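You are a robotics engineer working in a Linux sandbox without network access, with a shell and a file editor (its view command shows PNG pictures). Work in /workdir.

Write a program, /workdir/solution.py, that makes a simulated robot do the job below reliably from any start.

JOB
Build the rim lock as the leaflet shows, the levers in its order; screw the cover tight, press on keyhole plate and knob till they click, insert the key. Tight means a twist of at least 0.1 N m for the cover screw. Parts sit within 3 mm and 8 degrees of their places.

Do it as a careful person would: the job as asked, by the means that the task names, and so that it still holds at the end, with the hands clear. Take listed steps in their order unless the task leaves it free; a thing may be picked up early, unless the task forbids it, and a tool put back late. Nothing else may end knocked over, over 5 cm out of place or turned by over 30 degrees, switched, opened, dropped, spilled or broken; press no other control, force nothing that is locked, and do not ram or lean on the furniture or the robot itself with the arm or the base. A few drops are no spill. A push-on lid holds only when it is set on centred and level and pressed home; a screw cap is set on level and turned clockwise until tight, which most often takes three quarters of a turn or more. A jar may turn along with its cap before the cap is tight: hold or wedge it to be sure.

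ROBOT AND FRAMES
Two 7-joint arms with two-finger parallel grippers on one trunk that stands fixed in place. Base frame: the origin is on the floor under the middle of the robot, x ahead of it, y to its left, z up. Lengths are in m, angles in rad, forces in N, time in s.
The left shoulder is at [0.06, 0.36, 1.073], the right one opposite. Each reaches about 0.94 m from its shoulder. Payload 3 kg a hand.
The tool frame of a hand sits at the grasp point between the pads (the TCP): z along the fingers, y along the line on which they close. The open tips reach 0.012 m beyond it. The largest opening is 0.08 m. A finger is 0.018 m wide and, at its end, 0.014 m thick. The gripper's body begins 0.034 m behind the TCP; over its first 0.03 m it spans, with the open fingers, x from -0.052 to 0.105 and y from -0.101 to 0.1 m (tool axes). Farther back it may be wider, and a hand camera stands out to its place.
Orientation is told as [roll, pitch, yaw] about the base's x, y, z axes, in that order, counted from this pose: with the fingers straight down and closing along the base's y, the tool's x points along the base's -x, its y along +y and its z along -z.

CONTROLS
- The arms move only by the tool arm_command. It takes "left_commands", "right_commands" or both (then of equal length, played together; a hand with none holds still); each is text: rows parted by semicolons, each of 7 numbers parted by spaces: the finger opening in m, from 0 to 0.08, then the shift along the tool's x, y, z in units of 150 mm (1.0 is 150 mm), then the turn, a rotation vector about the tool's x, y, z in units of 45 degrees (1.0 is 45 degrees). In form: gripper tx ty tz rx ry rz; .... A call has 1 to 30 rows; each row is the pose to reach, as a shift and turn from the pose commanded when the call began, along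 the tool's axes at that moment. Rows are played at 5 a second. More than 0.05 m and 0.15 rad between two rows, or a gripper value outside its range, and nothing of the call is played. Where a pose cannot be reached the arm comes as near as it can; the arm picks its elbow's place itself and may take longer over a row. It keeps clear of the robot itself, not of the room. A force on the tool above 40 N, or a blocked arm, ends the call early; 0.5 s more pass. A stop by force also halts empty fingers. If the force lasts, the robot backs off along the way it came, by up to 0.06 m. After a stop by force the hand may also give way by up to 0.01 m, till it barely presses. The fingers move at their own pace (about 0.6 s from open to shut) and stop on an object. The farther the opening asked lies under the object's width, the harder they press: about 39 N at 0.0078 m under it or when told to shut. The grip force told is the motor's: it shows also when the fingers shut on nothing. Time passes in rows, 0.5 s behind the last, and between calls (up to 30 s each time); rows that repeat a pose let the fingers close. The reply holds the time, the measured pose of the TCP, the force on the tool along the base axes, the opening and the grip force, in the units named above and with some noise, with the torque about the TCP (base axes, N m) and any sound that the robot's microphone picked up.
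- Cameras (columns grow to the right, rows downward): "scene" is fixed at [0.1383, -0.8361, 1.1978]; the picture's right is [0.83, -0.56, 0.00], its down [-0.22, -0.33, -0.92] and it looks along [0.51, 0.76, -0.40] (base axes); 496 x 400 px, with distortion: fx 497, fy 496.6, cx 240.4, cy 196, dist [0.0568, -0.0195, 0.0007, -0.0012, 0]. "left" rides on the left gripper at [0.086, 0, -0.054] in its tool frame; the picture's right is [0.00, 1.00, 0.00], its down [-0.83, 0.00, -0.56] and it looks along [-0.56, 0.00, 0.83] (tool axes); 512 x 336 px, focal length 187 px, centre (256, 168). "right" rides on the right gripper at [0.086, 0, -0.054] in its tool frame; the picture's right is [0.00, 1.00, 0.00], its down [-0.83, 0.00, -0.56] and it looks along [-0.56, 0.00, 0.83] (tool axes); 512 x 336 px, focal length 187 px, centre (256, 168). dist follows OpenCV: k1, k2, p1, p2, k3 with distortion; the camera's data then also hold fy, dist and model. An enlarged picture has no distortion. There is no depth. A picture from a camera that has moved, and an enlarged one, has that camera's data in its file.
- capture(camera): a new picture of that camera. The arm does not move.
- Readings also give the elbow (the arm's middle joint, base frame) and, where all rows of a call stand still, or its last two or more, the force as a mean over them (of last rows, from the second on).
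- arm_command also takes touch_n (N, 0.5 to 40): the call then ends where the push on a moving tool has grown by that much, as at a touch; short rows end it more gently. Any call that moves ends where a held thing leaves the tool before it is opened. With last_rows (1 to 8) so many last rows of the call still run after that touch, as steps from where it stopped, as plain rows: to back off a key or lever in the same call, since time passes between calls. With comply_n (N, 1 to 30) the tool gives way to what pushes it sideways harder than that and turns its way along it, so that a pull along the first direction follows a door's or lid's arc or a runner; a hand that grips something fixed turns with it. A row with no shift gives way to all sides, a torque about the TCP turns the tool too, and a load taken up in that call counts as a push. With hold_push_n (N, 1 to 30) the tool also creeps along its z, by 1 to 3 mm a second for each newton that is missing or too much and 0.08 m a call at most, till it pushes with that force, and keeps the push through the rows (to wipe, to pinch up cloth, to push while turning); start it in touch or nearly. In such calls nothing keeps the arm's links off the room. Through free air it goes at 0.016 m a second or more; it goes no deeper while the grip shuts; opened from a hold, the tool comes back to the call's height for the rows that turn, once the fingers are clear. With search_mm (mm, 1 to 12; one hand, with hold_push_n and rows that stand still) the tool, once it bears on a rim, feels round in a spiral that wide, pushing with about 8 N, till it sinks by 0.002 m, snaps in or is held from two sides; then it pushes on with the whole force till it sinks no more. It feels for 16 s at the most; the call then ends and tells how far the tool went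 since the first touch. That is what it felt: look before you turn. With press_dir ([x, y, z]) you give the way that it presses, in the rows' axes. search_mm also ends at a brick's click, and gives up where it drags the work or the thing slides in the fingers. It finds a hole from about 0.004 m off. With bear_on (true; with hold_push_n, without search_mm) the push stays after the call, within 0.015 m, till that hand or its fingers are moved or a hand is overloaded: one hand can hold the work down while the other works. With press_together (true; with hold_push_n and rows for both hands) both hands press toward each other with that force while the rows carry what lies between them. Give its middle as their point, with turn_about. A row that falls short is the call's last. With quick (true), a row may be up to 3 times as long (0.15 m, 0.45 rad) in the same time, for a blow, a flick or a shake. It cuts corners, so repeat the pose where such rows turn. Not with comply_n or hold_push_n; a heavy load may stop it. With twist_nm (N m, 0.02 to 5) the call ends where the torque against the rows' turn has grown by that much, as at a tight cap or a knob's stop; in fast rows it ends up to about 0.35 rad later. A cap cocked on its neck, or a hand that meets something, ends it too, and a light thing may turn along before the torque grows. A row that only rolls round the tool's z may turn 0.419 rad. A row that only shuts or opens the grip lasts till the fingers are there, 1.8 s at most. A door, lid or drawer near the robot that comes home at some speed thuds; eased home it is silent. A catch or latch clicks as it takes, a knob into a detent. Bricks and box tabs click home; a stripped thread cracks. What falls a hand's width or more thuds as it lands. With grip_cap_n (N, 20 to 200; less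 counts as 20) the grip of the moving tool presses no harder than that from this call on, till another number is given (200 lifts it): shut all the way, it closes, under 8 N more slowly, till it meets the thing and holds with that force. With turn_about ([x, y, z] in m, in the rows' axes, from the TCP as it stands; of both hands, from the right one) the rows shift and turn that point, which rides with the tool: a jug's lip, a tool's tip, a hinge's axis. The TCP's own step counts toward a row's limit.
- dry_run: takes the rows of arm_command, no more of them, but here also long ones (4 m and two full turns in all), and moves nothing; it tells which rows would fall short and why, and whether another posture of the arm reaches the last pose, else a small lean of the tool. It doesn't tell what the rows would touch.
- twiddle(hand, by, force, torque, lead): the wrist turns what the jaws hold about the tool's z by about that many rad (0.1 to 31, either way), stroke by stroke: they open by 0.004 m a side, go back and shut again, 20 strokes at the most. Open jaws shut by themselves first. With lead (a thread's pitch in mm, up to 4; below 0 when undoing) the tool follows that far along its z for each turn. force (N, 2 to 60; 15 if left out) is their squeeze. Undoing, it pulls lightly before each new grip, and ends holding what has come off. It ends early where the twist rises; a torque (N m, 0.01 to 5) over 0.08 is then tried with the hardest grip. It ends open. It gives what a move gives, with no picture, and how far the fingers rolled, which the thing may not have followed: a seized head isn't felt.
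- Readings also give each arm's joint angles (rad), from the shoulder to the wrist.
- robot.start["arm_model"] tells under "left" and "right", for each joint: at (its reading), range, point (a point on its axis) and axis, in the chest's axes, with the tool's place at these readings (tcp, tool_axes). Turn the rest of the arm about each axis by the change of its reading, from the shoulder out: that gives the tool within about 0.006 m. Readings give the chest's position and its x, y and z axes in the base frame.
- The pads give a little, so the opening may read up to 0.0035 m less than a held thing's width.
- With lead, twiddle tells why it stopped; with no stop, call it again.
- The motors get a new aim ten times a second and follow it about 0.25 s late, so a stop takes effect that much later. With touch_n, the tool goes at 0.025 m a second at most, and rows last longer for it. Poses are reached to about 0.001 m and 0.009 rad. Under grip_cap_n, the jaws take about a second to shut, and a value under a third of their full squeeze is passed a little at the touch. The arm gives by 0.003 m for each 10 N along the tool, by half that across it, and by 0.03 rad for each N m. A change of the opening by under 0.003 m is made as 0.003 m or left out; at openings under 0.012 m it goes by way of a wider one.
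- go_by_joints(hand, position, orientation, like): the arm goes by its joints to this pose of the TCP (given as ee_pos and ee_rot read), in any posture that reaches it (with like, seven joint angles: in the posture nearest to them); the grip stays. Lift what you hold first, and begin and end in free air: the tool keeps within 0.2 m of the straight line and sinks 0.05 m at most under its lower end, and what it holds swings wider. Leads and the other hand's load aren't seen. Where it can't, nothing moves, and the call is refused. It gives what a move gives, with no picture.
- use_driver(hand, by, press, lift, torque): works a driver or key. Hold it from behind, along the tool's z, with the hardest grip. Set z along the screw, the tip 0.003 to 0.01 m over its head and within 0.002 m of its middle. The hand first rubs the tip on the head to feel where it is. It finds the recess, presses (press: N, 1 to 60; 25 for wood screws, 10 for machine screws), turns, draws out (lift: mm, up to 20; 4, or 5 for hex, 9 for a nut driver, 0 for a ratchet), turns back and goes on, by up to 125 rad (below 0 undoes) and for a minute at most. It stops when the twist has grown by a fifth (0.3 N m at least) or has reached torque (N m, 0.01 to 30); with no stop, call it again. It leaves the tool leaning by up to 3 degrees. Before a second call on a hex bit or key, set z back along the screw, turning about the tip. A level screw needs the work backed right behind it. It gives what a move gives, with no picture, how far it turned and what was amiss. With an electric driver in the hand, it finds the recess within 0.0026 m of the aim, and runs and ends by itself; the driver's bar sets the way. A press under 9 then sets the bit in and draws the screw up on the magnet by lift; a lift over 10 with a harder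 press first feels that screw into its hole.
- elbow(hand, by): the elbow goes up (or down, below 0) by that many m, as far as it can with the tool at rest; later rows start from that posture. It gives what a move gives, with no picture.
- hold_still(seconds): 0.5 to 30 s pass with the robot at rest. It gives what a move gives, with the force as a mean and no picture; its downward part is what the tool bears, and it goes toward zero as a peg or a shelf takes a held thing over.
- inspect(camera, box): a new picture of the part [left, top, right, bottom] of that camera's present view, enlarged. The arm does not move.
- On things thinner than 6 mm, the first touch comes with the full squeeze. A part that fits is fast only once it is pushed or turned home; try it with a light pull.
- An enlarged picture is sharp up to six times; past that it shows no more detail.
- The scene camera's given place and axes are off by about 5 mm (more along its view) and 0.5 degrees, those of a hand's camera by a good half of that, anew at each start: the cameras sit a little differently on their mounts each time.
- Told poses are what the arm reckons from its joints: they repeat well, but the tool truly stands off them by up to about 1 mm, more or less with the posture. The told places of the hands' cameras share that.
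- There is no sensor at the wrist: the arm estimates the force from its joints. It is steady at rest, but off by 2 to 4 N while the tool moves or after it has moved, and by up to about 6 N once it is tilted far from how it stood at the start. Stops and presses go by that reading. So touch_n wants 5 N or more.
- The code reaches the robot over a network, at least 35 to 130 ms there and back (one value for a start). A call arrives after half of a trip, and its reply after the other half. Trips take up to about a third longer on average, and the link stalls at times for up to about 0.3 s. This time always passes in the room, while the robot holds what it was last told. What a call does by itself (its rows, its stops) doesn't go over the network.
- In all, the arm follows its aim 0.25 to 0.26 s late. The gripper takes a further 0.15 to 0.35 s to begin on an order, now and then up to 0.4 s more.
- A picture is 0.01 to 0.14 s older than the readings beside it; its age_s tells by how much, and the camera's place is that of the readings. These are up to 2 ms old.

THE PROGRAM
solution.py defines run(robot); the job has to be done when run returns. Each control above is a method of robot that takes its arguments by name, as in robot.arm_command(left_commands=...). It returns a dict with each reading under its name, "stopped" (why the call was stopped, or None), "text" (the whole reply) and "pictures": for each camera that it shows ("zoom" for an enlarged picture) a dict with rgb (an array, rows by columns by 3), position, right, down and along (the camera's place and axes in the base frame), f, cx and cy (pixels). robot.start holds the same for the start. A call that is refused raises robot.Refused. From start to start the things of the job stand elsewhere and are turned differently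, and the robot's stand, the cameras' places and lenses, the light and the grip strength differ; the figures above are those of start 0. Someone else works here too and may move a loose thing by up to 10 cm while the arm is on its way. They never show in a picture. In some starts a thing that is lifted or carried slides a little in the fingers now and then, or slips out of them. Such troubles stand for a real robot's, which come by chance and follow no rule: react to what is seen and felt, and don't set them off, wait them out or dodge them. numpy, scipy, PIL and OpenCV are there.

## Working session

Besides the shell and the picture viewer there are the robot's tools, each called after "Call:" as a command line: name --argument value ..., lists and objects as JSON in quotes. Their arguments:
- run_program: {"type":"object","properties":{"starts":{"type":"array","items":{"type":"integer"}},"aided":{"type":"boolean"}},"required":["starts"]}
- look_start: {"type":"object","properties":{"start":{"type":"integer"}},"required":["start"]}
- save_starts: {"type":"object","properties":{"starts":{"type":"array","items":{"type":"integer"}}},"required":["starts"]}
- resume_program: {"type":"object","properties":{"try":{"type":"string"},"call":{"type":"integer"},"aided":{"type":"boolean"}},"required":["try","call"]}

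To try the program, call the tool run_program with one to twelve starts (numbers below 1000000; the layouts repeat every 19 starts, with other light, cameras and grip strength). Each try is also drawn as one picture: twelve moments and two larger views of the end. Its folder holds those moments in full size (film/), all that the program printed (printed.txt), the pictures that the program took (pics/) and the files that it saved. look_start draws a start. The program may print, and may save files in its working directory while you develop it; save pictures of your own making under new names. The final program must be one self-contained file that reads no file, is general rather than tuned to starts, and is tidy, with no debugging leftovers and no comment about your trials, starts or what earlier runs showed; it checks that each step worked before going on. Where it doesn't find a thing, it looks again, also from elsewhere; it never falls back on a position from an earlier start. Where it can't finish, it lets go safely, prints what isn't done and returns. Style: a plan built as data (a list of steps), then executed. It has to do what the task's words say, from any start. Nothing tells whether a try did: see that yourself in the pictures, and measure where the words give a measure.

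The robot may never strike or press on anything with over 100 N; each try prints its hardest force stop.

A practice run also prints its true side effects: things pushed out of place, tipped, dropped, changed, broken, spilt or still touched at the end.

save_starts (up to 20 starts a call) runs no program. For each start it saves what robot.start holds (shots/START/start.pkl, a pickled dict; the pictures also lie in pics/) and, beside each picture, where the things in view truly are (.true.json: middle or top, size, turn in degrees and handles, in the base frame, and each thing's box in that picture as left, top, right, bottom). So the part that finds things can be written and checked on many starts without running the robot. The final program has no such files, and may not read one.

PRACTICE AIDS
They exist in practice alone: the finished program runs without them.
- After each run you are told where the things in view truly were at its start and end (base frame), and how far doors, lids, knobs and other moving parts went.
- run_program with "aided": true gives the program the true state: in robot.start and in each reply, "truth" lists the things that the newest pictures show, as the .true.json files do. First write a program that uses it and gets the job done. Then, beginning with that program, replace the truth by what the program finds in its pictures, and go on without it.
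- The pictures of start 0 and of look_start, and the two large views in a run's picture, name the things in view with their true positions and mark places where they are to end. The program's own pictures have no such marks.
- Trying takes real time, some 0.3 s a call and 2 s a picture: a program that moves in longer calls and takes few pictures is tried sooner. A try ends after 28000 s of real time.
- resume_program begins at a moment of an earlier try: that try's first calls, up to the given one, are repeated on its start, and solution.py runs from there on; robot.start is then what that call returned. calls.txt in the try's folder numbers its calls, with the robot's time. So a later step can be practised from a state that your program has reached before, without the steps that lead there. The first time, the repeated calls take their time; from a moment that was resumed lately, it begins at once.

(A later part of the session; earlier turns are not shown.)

```bash
cd /workdir; mkdir -p w; cat > w/montage.py <<'E'
import pickle, numpy as np, cv2
for cam in ['scene','left','right']:
    ims=[]
    for s in range(19):
        d=pickle.load(open(f'shots/{s}/start.pkl','rb'))
        im=d['pictures'][cam]['rgb'][:,:,::-1].copy()
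        im=cv2.resize(im,(500,380 if cam=='scene' else 330))
        cv2.putText(im,str(s),(5,20),0,0.7,(0,255,255),2)
        ims.append(im)
    ims.append(np.zeros_like(ims[0]))
    M=np.vstack([np.hstack(ims[i*4:i*4+4]) for i in range(5)])
    cv2.imwrite(f'w/m_{cam}.png',M)
E
python3 w/montage.py
python3 - <<'E'
import json,pickle
for s in range(19):
    T={}
    for c in ['scene','left','right']:
        for t in json.load(open(f'/workdir/shots/{s}/pics/000_{c}.true.json'))['things']: T[t['name']]=t
    d=pickle.load(open(f'/workdir/shots/{s}/start.pkl','rb'))
    print('---',s,d['left_ee_pos'],d['right_ee_pos'],d['chest position'],d['pictures']['scene']['position'], d['pictures']['left']['f'], d['pictures']['left']['rgb'].shape)
    for n,t in T.items(): print('   ',n,t['centre'],t['size'],t['yaw'],t['tilt'])
E
```

```text
--- 0 [0.6625, 0.1691, 0.9846] [0.5109, -0.2982, 1.0479] [0.0, -0.0001, 1.0729] [ 0.1383 -0.8361  1.1978] 186.7 (336, 512, 3)
    rim lock case [0.783, -0.074, 0.758] [0.156, 0.112, 0.03] -69.0 0
    dead bolt [0.858, 0.135, 0.75] [0.12, 0.024, 0.02] -96.0 0
    red lever [0.678, 0.149, 0.757] [0.07, 0.026, 0.003] -101.0 0
    yellow lever [0.755, 0.239, 0.757] [0.07, 0.026, 0.003] -101.0 0
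    green lever [0.621, 0.16, 0.757] [0.07, 0.026, 0.003] -101.0 0
    blue lever [0.698, 0.251, 0.757] [0.07, 0.026, 0.003] -101.0 0
    white lever [0.735, 0.137, 0.757] [0.07, 0.026, 0.003] -101.0 0
    bevelled latch [0.845, 0.304, 0.749] [0.103, 0.025, 0.019] -95.0 0
    brass follower [0.657, 0.389, 0.75] [0.018, 0.029, 0.02] -71.0 0
    latch spring [0.83, -0.258, 0.759] [0.026, 0.008, 0.008] -92.0 0
    copper link [0.785, -0.282, 0.758] [0.054, 0.012, 0.004] -92.0 0
    snib slide [0.828, -0.314, 0.758] [0.016, 0.02, 0.02] -92.0 0
    black lock cover [0.698, -0.454, 0.746] [0.156, 0.112, 0.013] -82.0 0
    square spindle [0.664, -0.242, 0.773] [0.008, 0.008, 0.05] -92.0 0
    brass rose [0.646, 0.261, 0.752] [0.034, 0.032, 0.009] -101.0 0
    long door key [0.664, -0.315, 0.786] [0.006, 0.026, 0.076] -92.0 3
--- 1 [0.5497, 0.1813, 1.0084] [0.5726, -0.3067, 1.0861] [0.0001, -0.0001, 1.073] [ 0.2721 -0.777   1.4388] 186.7 (336, 512, 3)
    rim lock case [0.776, -0.053, 0.758] [0.156, 0.112, 0.03] -98.0 0
    dead bolt [0.883, 0.146, 0.75] [0.12, 0.024, 0.02] -90.0 0
    red lever [0.692, 0.163, 0.757] [0.07, 0.026, 0.003] -84.0 0
    yellow lever [0.74, 0.272, 0.757] [0.07, 0.026, 0.003] -84.0 0
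    green lever [0.635, 0.157, 0.757] [0.07, 0.026, 0.003] -84.0 0
    blue lever [0.682, 0.267, 0.757] [0.07, 0.026, 0.003] -84.0 0
    white lever [0.75, 0.169, 0.757] [0.07, 0.026, 0.003] -84.0 0
    bevelled latch [0.838, 0.286, 0.749] [0.103, 0.025, 0.019] -107.0 0
    brass follower [0.694, 0.355, 0.75] [0.018, 0.029, 0.02] -78.0 0
    latch spring [0.839, -0.237, 0.759] [0.026, 0.008, 0.008] -88.0 0
    copper link [0.796, -0.265, 0.758] [0.054, 0.012, 0.004] -88.0 0
    snib slide [0.841, -0.293, 0.758] [0.016, 0.02, 0.02] -88.0 0
    black lock cover [0.838, -0.444, 0.746] [0.156, 0.112, 0.013] -75.0 0
    square spindle [0.672, -0.234, 0.773] [0.008, 0.008, 0.05] -88.0 0
    brass rose [0.628, 0.261, 0.752] [0.034, 0.032, 0.009] -84.0 0
    long door key [0.677, -0.306, 0.786] [0.006, 0.026, 0.076] -88.0 3
--- 2 [0.3885, 0.6218, 0.9829] [0.4761, -0.2619, 1.042] [0.0, -0.0001, 1.0731] [ 0.4575 -0.9039  1.4405] 186.7 (336, 512, 3)
    rim lock case [0.799, -0.084, 0.758] [0.156, 0.112, 0.03] -80.0 0
    dead bolt [0.84, 0.127, 0.75] [0.12, 0.024, 0.02] -102.0 0
    red lever [0.673, 0.142, 0.757] [0.07, 0.026, 0.003] -101.0 0
    yellow lever [0.75, 0.233, 0.757] [0.07, 0.026, 0.003] -101.0 0
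    green lever [0.616, 0.154, 0.757] [0.07, 0.026, 0.003] -101.0 0
    blue lever [0.694, 0.244, 0.757] [0.07, 0.026, 0.003] -101.0 0
    white lever [0.73, 0.131, 0.757] [0.07, 0.026, 0.003] -101.0 0
    bevelled latch [0.916, 0.222, 0.749] [0.103, 0.025, 0.019] -80.0 0
    brass follower [0.809, 0.383, 0.75] [0.018, 0.029, 0.02] -62.0 0
    latch spring [0.862, -0.264, 0.759] [0.026, 0.008, 0.008] -92.0 0
    copper link [0.817, -0.288, 0.758] [0.054, 0.012, 0.004] -92.0 0
    snib slide [0.86, -0.32, 0.758] [0.016, 0.02, 0.02] -92.0 0
    black lock cover [0.691, -0.456, 0.746] [0.156, 0.112, 0.013] -102.0 0
    square spindle [0.696, -0.248, 0.773] [0.008, 0.008, 0.05] -92.0 0
    brass rose [0.641, 0.255, 0.752] [0.034, 0.032, 0.009] -101.0 0
    long door key [0.696, -0.32, 0.786] [0.006, 0.026, 0.076] -92.0 3
--- 3 [0.4773, 0.1911, 1.0229] [0.539, -0.337, 1.0179] [-0.0001, 0.0, 1.0728] [0.6075 0.7413 1.4793] 186.7 (336, 512, 3)
    rim lock case [0.796, -0.085, 0.758] [0.156, 0.112, 0.03] -98.0 0
    dead bolt [0.892, 0.138, 0.75] [0.12, 0.024, 0.02] -83.0 0
    red lever [0.691, 0.138, 0.757] [0.07, 0.026, 0.003] -94.0 0
    yellow lever [0.757, 0.237, 0.757] [0.07, 0.026, 0.003] -94.0 0
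    green lever [0.634, 0.142, 0.757] [0.07, 0.026, 0.003] -94.0 0
    blue lever [0.699, 0.241, 0.757] [0.07, 0.026, 0.003] -94.0 0
    white lever [0.749, 0.133, 0.757] [0.07, 0.026, 0.003] -94.0 0
    bevelled latch [0.823, 0.235, 0.749] [0.103, 0.025, 0.019] -86.0 0
    brass follower [0.742, 0.399, 0.75] [0.018, 0.029, 0.02] -116.0 0
    copper link [0.824, -0.277, 0.758] [0.054, 0.012, 0.004] -91.0 0
    snib slide [0.867, -0.308, 0.758] [0.016, 0.02, 0.02] -91.0 0
    black lock cover [0.825, -0.431, 0.746] [0.156, 0.112, 0.013] -93.0 0
    square spindle [0.703, -0.238, 0.773] [0.008, 0.008, 0.05] -91.0 0
    brass rose [0.645, 0.245, 0.752] [0.034, 0.032, 0.009] -94.0 0
    long door key [0.703, -0.31, 0.786] [0.006, 0.026, 0.076] -91.0 3
    keyhole plate [0.769, -0.309, 0.759] [0.028, 0.028, 0.006] -91.0 0
--- 4 [0.6069, 0.1358, 0.9842] [0.5325, -0.3125, 1.0223] [-0.0, -0.0002, 1.0729] [ 0.5304 -0.7791  1.591 ] 186.7 (336, 512, 3)
    rim lock case [0.809, -0.077, 0.758] [0.156, 0.112, 0.03] -89.0 0
    dead bolt [0.877, 0.139, 0.75] [0.12, 0.024, 0.02] -102.0 0
    red lever [0.702, 0.142, 0.757] [0.07, 0.026, 0.003] -80.0 0
    yellow lever [0.74, 0.254, 0.757] [0.07, 0.026, 0.003] -80.0 0
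    green lever [0.645, 0.131, 0.757] [0.07, 0.026, 0.003] -80.0 0
    blue lever [0.683, 0.244, 0.757] [0.07, 0.026, 0.003] -80.0 0
    white lever [0.759, 0.152, 0.757] [0.07, 0.026, 0.003] -80.0 0
    bevelled latch [0.839, 0.328, 0.749] [0.103, 0.025, 0.019] -72.0 0
    brass follower [0.697, 0.351, 0.75] [0.018, 0.029, 0.02] -94.0 0
    latch spring [0.847, -0.26, 0.759] [0.026, 0.008, 0.008] -94.0 0
    copper link [0.801, -0.283, 0.758] [0.054, 0.012, 0.004] -94.0 0
    snib slide [0.843, -0.316, 0.758] [0.016, 0.02, 0.02] -94.0 0
    black lock cover [0.707, -0.473, 0.746] [0.156, 0.112, 0.013] -80.0 0
    square spindle [0.682, -0.24, 0.773] [0.008, 0.008, 0.05] -94.0 0
    brass rose [0.63, 0.234, 0.752] [0.034, 0.032, 0.009] -80.0 0
    long door key [0.679, -0.312, 0.786] [0.006, 0.026, 0.076] -93.0 3
--- 5 [0.6253, 0.2106, 1.0026] [0.4548, -0.2472, 1.0627] [0.0001, -0.0001, 1.0731] [ 0.3962 -0.6167  1.6904] 186.7 (336, 512, 3)
    rim lock case [0.806, -0.089, 0.758] [0.156, 0.112, 0.03] -94.0 0
    dead bolt [0.867, 0.099, 0.75] [0.12, 0.024, 0.02] -95.0 0
    red lever [0.683, 0.146, 0.757] [0.07, 0.026, 0.003] -97.0 0
    yellow lever [0.753, 0.243, 0.757] [0.07, 0.026, 0.003] -97.0 0
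    green lever [0.625, 0.153, 0.757] [0.07, 0.026, 0.003] -97.0 0
    blue lever [0.695, 0.25, 0.757] [0.07, 0.026, 0.003] -97.0 0
    white lever [0.74, 0.139, 0.757] [0.07, 0.026, 0.003] -97.0 0
    bevelled latch [0.839, 0.264, 0.749] [0.103, 0.025, 0.019] -93.0 0
    brass follower [0.842, 0.393, 0.75] [0.018, 0.029, 0.02] -104.0 0
    latch spring [0.863, -0.249, 0.759] [0.026, 0.008, 0.008] -90.0 0
    copper link [0.819, -0.275, 0.758] [0.054, 0.012, 0.004] -90.0 0
    snib slide [0.863, -0.305, 0.758] [0.016, 0.02, 0.02] -90.0 0
    black lock cover [0.793, -0.444, 0.746] [0.156, 0.112, 0.013] -80.0 0
    square spindle [0.697, -0.239, 0.773] [0.008, 0.008, 0.05] -90.0 0
    brass rose [0.641, 0.256, 0.752] [0.034, 0.032, 0.009] -97.0 0
    long door key [0.699, -0.311, 0.786] [0.006, 0.026, 0.076] -90.0 3
--- 6 [0.512, 0.1324, 1.0524] [0.6178, -0.2999, 1.0266] [0.0002, -0.0002, 1.0731] [0.5309 0.6669 1.5366] 186.7 (336, 512, 3)
    rim lock case [0.798, -0.064, 0.758] [0.156, 0.112, 0.03] -101.0 0
    dead bolt [0.823, 0.133, 0.75] [0.12, 0.024, 0.02] -95.0 0
    red lever [0.7, 0.166, 0.757] [0.07, 0.026, 0.003] -91.0 0
    yellow lever [0.759, 0.269, 0.757] [0.07, 0.026, 0.003] -91.0 0
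    green lever [0.642, 0.167, 0.757] [0.07, 0.026, 0.003] -91.0 0
    blue lever [0.701, 0.27, 0.757] [0.07, 0.026, 0.003] -91.0 0
    white lever [0.758, 0.165, 0.757] [0.07, 0.026, 0.003] -91.0 0
    bevelled latch [0.897, 0.198, 0.749] [0.103, 0.025, 0.019] -104.0 0
    brass follower [0.641, 0.349, 0.75] [0.018, 0.029, 0.02] -82.0 0
    copper link [0.793, -0.29, 0.758] [0.054, 0.012, 0.004] -91.0 0
    snib slide [0.837, -0.321, 0.758] [0.016, 0.02, 0.02] -91.0 0
    black lock cover [0.759, -0.458, 0.746] [0.156, 0.112, 0.013] -103.0 0
    square spindle [0.672, -0.253, 0.773] [0.008, 0.008, 0.05] -91.0 0
    brass rose [0.647, 0.271, 0.752] [0.034, 0.032, 0.009] -91.0 0
    long door key [0.673, -0.325, 0.786] [0.006, 0.026, 0.076] -91.0 3
    cover screw [0.612, -0.253, 0.756] [0.011, 0.011, 0.015] -91.0 0
--- 7 [0.5451, 0.1321, 0.9862] [0.5302, -0.2789, 1.0378] [0.0001, -0.0002, 1.0729] [ 0.3206 -0.8534  1.3826] 186.7 (336, 512, 3)
    rim lock case [0.785, -0.073, 0.758] [0.156, 0.112, 0.03] -89.0 0
    dead bolt [0.825, 0.121, 0.75] [0.12, 0.024, 0.02] -120.0 0
    red lever [0.67, 0.131, 0.757] [0.07, 0.026, 0.003] -96.0 0
    yellow lever [0.738, 0.229, 0.757] [0.07, 0.026, 0.003] -96.0 0
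    green lever [0.612, 0.137, 0.757] [0.07, 0.026, 0.003] -96.0 0
    blue lever [0.68, 0.235, 0.757] [0.07, 0.026, 0.003] -96.0 0
    white lever [0.727, 0.126, 0.757] [0.07, 0.026, 0.003] -96.0 0
    bevelled latch [0.858, 0.248, 0.749] [0.103, 0.025, 0.019] -123.0 0
    brass follower [0.856, 0.376, 0.75] [0.018, 0.029, 0.02] -52.0 0
    latch spring [0.85, -0.227, 0.759] [0.026, 0.008, 0.008] -90.0 0
    copper link [0.806, -0.252, 0.758] [0.054, 0.012, 0.004] -90.0 0
    snib slide [0.85, -0.283, 0.758] [0.016, 0.02, 0.02] -90.0 0
    black lock cover [0.672, -0.454, 0.746] [0.156, 0.112, 0.013] -65.0 0
    square spindle [0.684, -0.216, 0.773] [0.008, 0.008, 0.05] -90.0 0
    brass rose [0.626, 0.24, 0.752] [0.034, 0.032, 0.009] -96.0 0
    long door key [0.686, -0.288, 0.786] [0.006, 0.026, 0.076] -90.0 3
--- 8 [0.5976, 0.2361, 1.0605] [0.5448, -0.3448, 1.0573] [0.0, 0.0, 1.0731] [ 0.135  -1.1319  1.5619] 186.7 (336, 512, 3)
    rim lock case [0.799, -0.078, 0.758] [0.156, 0.112, 0.03] -91.0 0
    dead bolt [0.876, 0.116, 0.75] [0.12, 0.024, 0.02] -90.0 0
    red lever [0.677, 0.131, 0.757] [0.07, 0.026, 0.003] -95.0 0
    yellow lever [0.745, 0.229, 0.757] [0.07, 0.026, 0.003] -95.0 0
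    green lever [0.619, 0.136, 0.757] [0.07, 0.026, 0.003] -95.0 0
    blue lever [0.687, 0.234, 0.757] [0.07, 0.026, 0.003] -95.0 0
    white lever [0.735, 0.125, 0.757] [0.07, 0.026, 0.003] -95.0 0
    bevelled latch [0.877, 0.299, 0.749] [0.103, 0.025, 0.019] -77.0 0
    brass follower [0.747, 0.37, 0.75] [0.018, 0.029, 0.02] -110.0 0
    latch spring [0.828, -0.243, 0.759] [0.026, 0.008, 0.008] -87.0 0
    copper link [0.786, -0.271, 0.758] [0.054, 0.012, 0.004] -87.0 0
    snib slide [0.831, -0.299, 0.758] [0.016, 0.02, 0.02] -87.0 0
    black lock cover [0.804, -0.483, 0.746] [0.156, 0.112, 0.013] -72.0 0
    square spindle [0.662, -0.242, 0.773] [0.008, 0.008, 0.05] -87.0 0
    brass rose [0.633, 0.239, 0.752] [0.034, 0.032, 0.009] -95.0 0
    long door key [0.668, -0.314, 0.786] [0.006, 0.026, 0.076] -87.0 3
--- 9 [0.6212, 0.2297, 1.0349] [0.5677, -0.2388, 1.0832] [-0.0001, 0.0002, 1.0729] [ 0.3987 -0.9062  1.419 ] 186.7 (336, 512, 3)
    rim lock case [0.773, -0.051, 0.758] [0.156, 0.112, 0.03] -92.0 0
    dead bolt [0.891, 0.114, 0.75] [0.12, 0.024, 0.02] -90.0 0
    red lever [0.709, 0.13, 0.757] [0.07, 0.026, 0.003] -92.0 0
    yellow lever [0.769, 0.232, 0.757] [0.07, 0.026, 0.003] -92.0 0
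    green lever [0.651, 0.131, 0.757] [0.07, 0.026, 0.003] -92.0 0
    blue lever [0.711, 0.234, 0.757] [0.07, 0.026, 0.003] -92.0 0
    white lever [0.767, 0.128, 0.757] [0.07, 0.026, 0.003] -92.0 0
    bevelled latch [0.906, 0.303, 0.749] [0.103, 0.025, 0.019] -78.0 0
    brass follower [0.676, 0.36, 0.75] [0.018, 0.029, 0.02] -86.0 0
    latch spring [0.849, -0.226, 0.759] [0.026, 0.008, 0.008] -90.0 0
    copper link [0.805, -0.252, 0.758] [0.054, 0.012, 0.004] -90.0 0
    snib slide [0.848, -0.282, 0.758] [0.016, 0.02, 0.02] -90.0 0
    black lock cover [0.749, -0.467, 0.746] [0.156, 0.112, 0.013] -55.0 0
    square spindle [0.683, -0.215, 0.773] [0.008, 0.008, 0.05] -90.0 0
    brass rose [0.657, 0.235, 0.752] [0.034, 0.032, 0.009] -92.0 0
    long door key [0.684, -0.288, 0.786] [0.006, 0.026, 0.076] -90.0 3
--- 10 [0.6308, 0.2589, 1.0383] [0.5079, -0.2442, 1.0631] [0.0, -0.0001, 1.073] [ 0.7005 -1.2231  1.5729] 186.7 (336, 512, 3)
    rim lock case [0.813, -0.057, 0.758] [0.156, 0.112, 0.03] -90.0 0
    dead bolt [0.839, 0.141, 0.75] [0.12, 0.024, 0.02] -93.0 0
    red lever [0.69, 0.131, 0.757] [0.07, 0.026, 0.003] -98.0 0
    yellow lever [0.762, 0.227, 0.757] [0.07, 0.026, 0.003] -98.0 0
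    green lever [0.633, 0.139, 0.757] [0.07, 0.026, 0.003] -98.0 0
    blue lever [0.704, 0.234, 0.757] [0.07, 0.026, 0.003] -98.0 0
    white lever [0.748, 0.124, 0.757] [0.07, 0.026, 0.003] -98.0 0
    bevelled latch [0.916, 0.245, 0.749] [0.103, 0.025, 0.019] -66.0 0
    brass follower [0.775, 0.375, 0.75] [0.018, 0.029, 0.02] -105.0 0
    latch spring [0.835, -0.247, 0.759] [0.026, 0.008, 0.008] -88.0 0
    copper link [0.792, -0.274, 0.758] [0.054, 0.012, 0.004] -88.0 0
    snib slide [0.836, -0.303, 0.758] [0.016, 0.02, 0.02] -88.0 0
    black lock cover [0.692, -0.464, 0.746] [0.156, 0.112, 0.013] -117.0 0
    square spindle [0.669, -0.242, 0.773] [0.008, 0.008, 0.05] -88.0 0
    brass rose [0.651, 0.241, 0.752] [0.034, 0.032, 0.009] -98.0 0
    long door key [0.673, -0.314, 0.786] [0.006, 0.026, 0.076] -88.0 3
--- 11 [0.5574, 0.1956, 1.0654] [0.5502, -0.2912, 1.0128] [-0.0, -0.0001, 1.0729] [ 0.547  -0.6301  1.6897] 186.7 (336, 512, 3)
    rim lock case [0.779, -0.077, 0.758] [0.156, 0.112, 0.03] -82.0 0
    dead bolt [0.813, 0.117, 0.75] [0.12, 0.024, 0.02] -89.0 0
    red lever [0.673, 0.162, 0.757] [0.07, 0.026, 0.003] -93.0 0
    yellow lever [0.736, 0.263, 0.757] [0.07, 0.026, 0.003] -93.0 0
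    green lever [0.615, 0.165, 0.757] [0.07, 0.026, 0.003] -93.0 0
    blue lever [0.678, 0.266, 0.757] [0.07, 0.026, 0.003] -93.0 0
    white lever [0.731, 0.159, 0.757] [0.07, 0.026, 0.003] -93.0 0
    bevelled latch [0.834, 0.283, 0.749] [0.103, 0.025, 0.019] -88.0 0
    brass follower [0.83, 0.381, 0.75] [0.018, 0.029, 0.02] -69.0 0
    copper link [0.813, -0.263, 0.758] [0.054, 0.012, 0.004] -90.0 0
    snib slide [0.857, -0.293, 0.758] [0.016, 0.02, 0.02] -90.0 0
    black lock cover [0.727, -0.424, 0.746] [0.156, 0.112, 0.013] -82.0 0
    square spindle [0.69, -0.227, 0.773] [0.008, 0.008, 0.05] -90.0 0
    brass rose [0.624, 0.269, 0.752] [0.034, 0.032, 0.009] -93.0 0
    long door key [0.693, -0.3, 0.786] [0.006, 0.026, 0.076] -90.0 3
    cover screw [0.631, -0.3, 0.756] [0.011, 0.011, 0.015] -90.0 0
--- 12 [0.6242, 0.251, 0.9801] [0.4983, -0.2947, 1.0477] [-0.0, 0.0002, 1.0731] [ 0.5594 -0.693   1.7189] 186.7 (336, 512, 3)
    rim lock case [0.774, -0.047, 0.758] [0.156, 0.112, 0.03] -95.0 0
    dead bolt [0.855, 0.147, 0.75] [0.12, 0.024, 0.02] -105.0 0
    red lever [0.671, 0.159, 0.757] [0.07, 0.026, 0.003] -93.0 0
    yellow lever [0.735, 0.26, 0.757] [0.07, 0.026, 0.003] -93.0 0
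    green lever [0.613, 0.162, 0.757] [0.07, 0.026, 0.003] -93.0 0
    blue lever [0.677, 0.263, 0.757] [0.07, 0.026, 0.003] -93.0 0
    white lever [0.729, 0.156, 0.757] [0.07, 0.026, 0.003] -93.0 0
    bevelled latch [0.929, 0.278, 0.749] [0.103, 0.025, 0.019] -109.0 0
    brass follower [0.854, 0.26, 0.75] [0.018, 0.029, 0.02] -57.0 0
    latch spring [0.838, -0.236, 0.759] [0.026, 0.008, 0.008] -92.0 0
    copper link [0.793, -0.26, 0.758] [0.054, 0.012, 0.004] -92.0 0
    snib slide [0.836, -0.292, 0.758] [0.016, 0.02, 0.02] -92.0 0
    black lock cover [0.718, -0.458, 0.746] [0.156, 0.112, 0.013] -91.0 0
    square spindle [0.673, -0.219, 0.773] [0.008, 0.008, 0.05] -92.0 0
    brass rose [0.623, 0.266, 0.752] [0.034, 0.032, 0.009] -93.0 0
    long door key [0.672, -0.291, 0.786] [0.006, 0.026, 0.076] -92.0 3
--- 13 [0.5067, 0.1897, 1.0559] [0.5444, -0.236, 1.025] [0.0002, 0.0001, 1.073] [0.3774 0.6461 1.9895] 186.7 (336, 512, 3)
    rim lock case [0.795, -0.056, 0.758] [0.156, 0.112, 0.03] -81.0 0
    dead bolt [0.872, 0.14, 0.75] [0.12, 0.024, 0.02] -107.0 0
    red lever [0.702, 0.152, 0.757] [0.07, 0.026, 0.003] -78.0 0
    yellow lever [0.736, 0.266, 0.757] [0.07, 0.026, 0.003] -78.0 0
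    green lever [0.646, 0.14, 0.757] [0.07, 0.026, 0.003] -78.0 0
    blue lever [0.68, 0.254, 0.757] [0.07, 0.026, 0.003] -78.0 0
    white lever [0.759, 0.165, 0.757] [0.07, 0.026, 0.003] -78.0 0
    bevelled latch [0.873, 0.269, 0.749] [0.103, 0.025, 0.019] -112.0 0
    brass follower [0.793, 0.404, 0.75] [0.018, 0.029, 0.02] -86.0 0
    copper link [0.828, -0.263, 0.758] [0.054, 0.012, 0.004] -88.0 0
    snib slide [0.873, -0.291, 0.758] [0.016, 0.02, 0.02] -88.0 0
    black lock cover [0.838, -0.447, 0.746] [0.156, 0.112, 0.013] -64.0 0
    square spindle [0.705, -0.232, 0.773] [0.008, 0.008, 0.05] -88.0 0
    brass rose [0.627, 0.242, 0.752] [0.034, 0.032, 0.009] -78.0 0
    long door key [0.71, -0.304, 0.786] [0.006, 0.026, 0.076] -88.0 3
    keyhole plate [0.775, -0.299, 0.759] [0.028, 0.028, 0.006] -88.0 0
--- 14 [0.6402, 0.2204, 1.01] [0.5789, -0.2374, 1.0724] [0.0, 0.0001, 1.0732] [ 0.1767 -0.8328  1.1924] 186.7 (336, 512, 3)
    rim lock case [0.808, -0.062, 0.758] [0.156, 0.112, 0.03] -88.0 0
    dead bolt [0.836, 0.154, 0.75] [0.12, 0.024, 0.02] -66.0 0
    red lever [0.664, 0.118, 0.757] [0.07, 0.026, 0.003] -88.0 0
    yellow lever [0.717, 0.224, 0.757] [0.07, 0.026, 0.003] -88.0 0
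    green lever [0.606, 0.115, 0.757] [0.07, 0.026, 0.003] -88.0 0
    blue lever [0.659, 0.222, 0.757] [0.07, 0.026, 0.003] -88.0 0
    white lever [0.722, 0.12, 0.757] [0.07, 0.026, 0.003] -88.0 0
    bevelled latch [0.906, 0.244, 0.749] [0.103, 0.025, 0.019] -89.0 0
    brass follower [0.683, 0.378, 0.75] [0.018, 0.029, 0.02] -82.0 0
    latch spring [0.835, -0.223, 0.759] [0.026, 0.008, 0.008] -89.0 0
    copper link [0.791, -0.25, 0.758] [0.054, 0.012, 0.004] -89.0 0
    snib slide [0.836, -0.279, 0.758] [0.016, 0.02, 0.02] -89.0 0
    black lock cover [0.677, -0.433, 0.746] [0.156, 0.112, 0.013] -112.0 0
    square spindle [0.669, -0.216, 0.773] [0.008, 0.008, 0.05] -89.0 0
    brass rose [0.605, 0.22, 0.752] [0.034, 0.032, 0.009] -88.0 0
    long door key [0.672, -0.288, 0.786] [0.006, 0.026, 0.076] -89.0 3
--- 15 [0.4831, 0.1981, 1.0121] [0.4949, -0.297, 0.9902] [-0.0, -0.0, 1.073] [ 0.4003 -0.8525  1.448 ] 186.7 (336, 512, 3)
    rim lock case [0.791, -0.064, 0.758] [0.156, 0.112, 0.03] -107.0 0
    dead bolt [0.826, 0.148, 0.75] [0.12, 0.024, 0.02] -84.0 0
    red lever [0.676, 0.154, 0.757] [0.07, 0.026, 0.003] -87.0 0
    yellow lever [0.73, 0.261, 0.757] [0.07, 0.026, 0.003] -87.0 0
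    green lever [0.619, 0.151, 0.757] [0.07, 0.026, 0.003] -87.0 0
    blue lever [0.672, 0.258, 0.757] [0.07, 0.026, 0.003] -87.0 0
    white lever [0.734, 0.157, 0.757] [0.07, 0.026, 0.003] -87.0 0
    bevelled latch [0.862, 0.279, 0.749] [0.103, 0.025, 0.019] -81.0 0
    brass follower [0.822, 0.371, 0.75] [0.018, 0.029, 0.02] -129.0 0
    latch spring [0.841, -0.249, 0.759] [0.026, 0.008, 0.008] -90.0 0
    copper link [0.797, -0.274, 0.758] [0.054, 0.012, 0.004] -90.0 0
    snib slide [0.841, -0.305, 0.758] [0.016, 0.02, 0.02] -90.0 0
    black lock cover [0.736, -0.46, 0.746] [0.156, 0.112, 0.013] -92.0 0
    square spindle [0.675, -0.238, 0.773] [0.008, 0.008, 0.05] -90.0 0
    brass rose [0.618, 0.255, 0.752] [0.034, 0.032, 0.009] -87.0 0
    long door key [0.677, -0.31, 0.786] [0.006, 0.026, 0.076] -90.0 3
--- 16 [0.5564, 0.244, 1.0156] [0.5655, -0.2448, 1.0149] [0.0001, -0.0001, 1.073] [ 0.324  -0.9398  1.2458] 186.7 (336, 512, 3)
    rim lock case [0.761, -0.067, 0.758] [0.156, 0.112, 0.03] -84.0 0
    dead bolt [0.839, 0.143, 0.75] [0.12, 0.024, 0.02] -67.0 0
    red lever [0.664, 0.162, 0.757] [0.07, 0.026, 0.003] -83.0 0
    yellow lever [0.71, 0.272, 0.757] [0.07, 0.026, 0.003] -83.0 0
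    green lever [0.606, 0.156, 0.757] [0.07, 0.026, 0.003] -83.0 0
    blue lever [0.652, 0.266, 0.757] [0.07, 0.026, 0.003] -83.0 0
    white lever [0.722, 0.169, 0.757] [0.07, 0.026, 0.003] -83.0 0
    bevelled latch [0.879, 0.292, 0.749] [0.103, 0.025, 0.019] -71.0 0
    brass follower [0.661, 0.379, 0.75] [0.018, 0.029, 0.02] -80.0 0
    latch spring [0.868, -0.239, 0.759] [0.026, 0.008, 0.008] -90.0 0
    copper link [0.824, -0.265, 0.758] [0.054, 0.012, 0.004] -90.0 0
    snib slide [0.868, -0.295, 0.758] [0.016, 0.02, 0.02] -90.0 0
    black lock cover [0.655, -0.455, 0.746] [0.156, 0.112, 0.013] -59.0 0
    square spindle [0.703, -0.227, 0.773] [0.008, 0.008, 0.05] -90.0 0
    brass rose [0.598, 0.259, 0.752] [0.034, 0.032, 0.009] -83.0 0
    long door key [0.704, -0.3, 0.786] [0.006, 0.026, 0.076] -90.0 3
--- 17 [0.558, 0.222, 1.0502] [0.4562, -0.2384, 1.0866] [-0.0002, 0.0001, 1.0729] [ 0.4003 -0.6801  1.6547] 186.7 (336, 512, 3)
    rim lock case [0.77, -0.092, 0.758] [0.156, 0.112, 0.03] -91.0 0
    dead bolt [0.845, 0.121, 0.75] [0.12, 0.024, 0.02] -55.0 0
    red lever [0.678, 0.123, 0.757] [0.07, 0.026, 0.003] -78.0 0
    yellow lever [0.714, 0.236, 0.757] [0.07, 0.026, 0.003] -78.0 0
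    green lever [0.621, 0.111, 0.757] [0.07, 0.026, 0.003] -78.0 0
    blue lever [0.657, 0.224, 0.757] [0.07, 0.026, 0.003] -78.0 0
    white lever [0.735, 0.134, 0.757] [0.07, 0.026, 0.003] -78.0 0
    bevelled latch [0.85, 0.248, 0.749] [0.103, 0.025, 0.019] -83.0 0
    brass follower [0.814, 0.337, 0.75] [0.018, 0.029, 0.02] -110.0 0
    latch spring [0.863, -0.249, 0.759] [0.026, 0.008, 0.008] -90.0 0
    copper link [0.819, -0.275, 0.758] [0.054, 0.012, 0.004] -90.0 0
    snib slide [0.863, -0.305, 0.758] [0.016, 0.02, 0.02] -90.0 0
    black lock cover [0.798, -0.466, 0.746] [0.156, 0.112, 0.013] -60.0 0
    square spindle [0.697, -0.239, 0.773] [0.008, 0.008, 0.05] -90.0 0
    brass rose [0.604, 0.214, 0.752] [0.034, 0.032, 0.009] -78.0 0
    long door key [0.699, -0.311, 0.786] [0.006, 0.026, 0.076] -90.0 3
--- 18 [0.5279, 0.1594, 1.0609] [0.5801, -0.2875, 0.981] [-0.0, 0.0, 1.0728] [0.4614 0.6786 1.5159] 186.7 (336, 512, 3)
    rim lock case [0.796, -0.062, 0.758] [0.156, 0.112, 0.03] -93.0 0
    dead bolt [0.84, 0.128, 0.75] [0.12, 0.024, 0.02] -75.0 0
    red lever [0.669, 0.156, 0.757] [0.07, 0.026, 0.003] -93.0 0
    yellow lever [0.732, 0.257, 0.757] [0.07, 0.026, 0.003] -93.0 0
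    green lever [0.611, 0.159, 0.757] [0.07, 0.026, 0.003] -93.0 0
    blue lever [0.674, 0.26, 0.757] [0.07, 0.026, 0.003] -93.0 0
    white lever [0.727, 0.154, 0.757] [0.07, 0.026, 0.003] -93.0 0
    bevelled latch [0.938, 0.28, 0.749] [0.103, 0.025, 0.019] -110.0 0
    brass follower [0.812, 0.372, 0.75] [0.018, 0.029, 0.02] -70.0 0
    copper link [0.822, -0.276, 0.758] [0.054, 0.012, 0.004] -90.0 0
    snib slide [0.867, -0.305, 0.758] [0.016, 0.02, 0.02] -90.0 0
    black lock cover [0.736, -0.449, 0.746] [0.156, 0.112, 0.013] -51.0 0
    square spindle [0.7, -0.24, 0.773] [0.008, 0.008, 0.05] -90.0 0
    brass rose [0.62, 0.263, 0.752] [0.034, 0.032, 0.009] -93.0 0
    long door key [0.703, -0.312, 0.786] [0.006, 0.026, 0.076] -90.0 3
    cover screw [0.64, -0.24, 0.756] [0.011, 0.011, 0.015] -90.0 0
```

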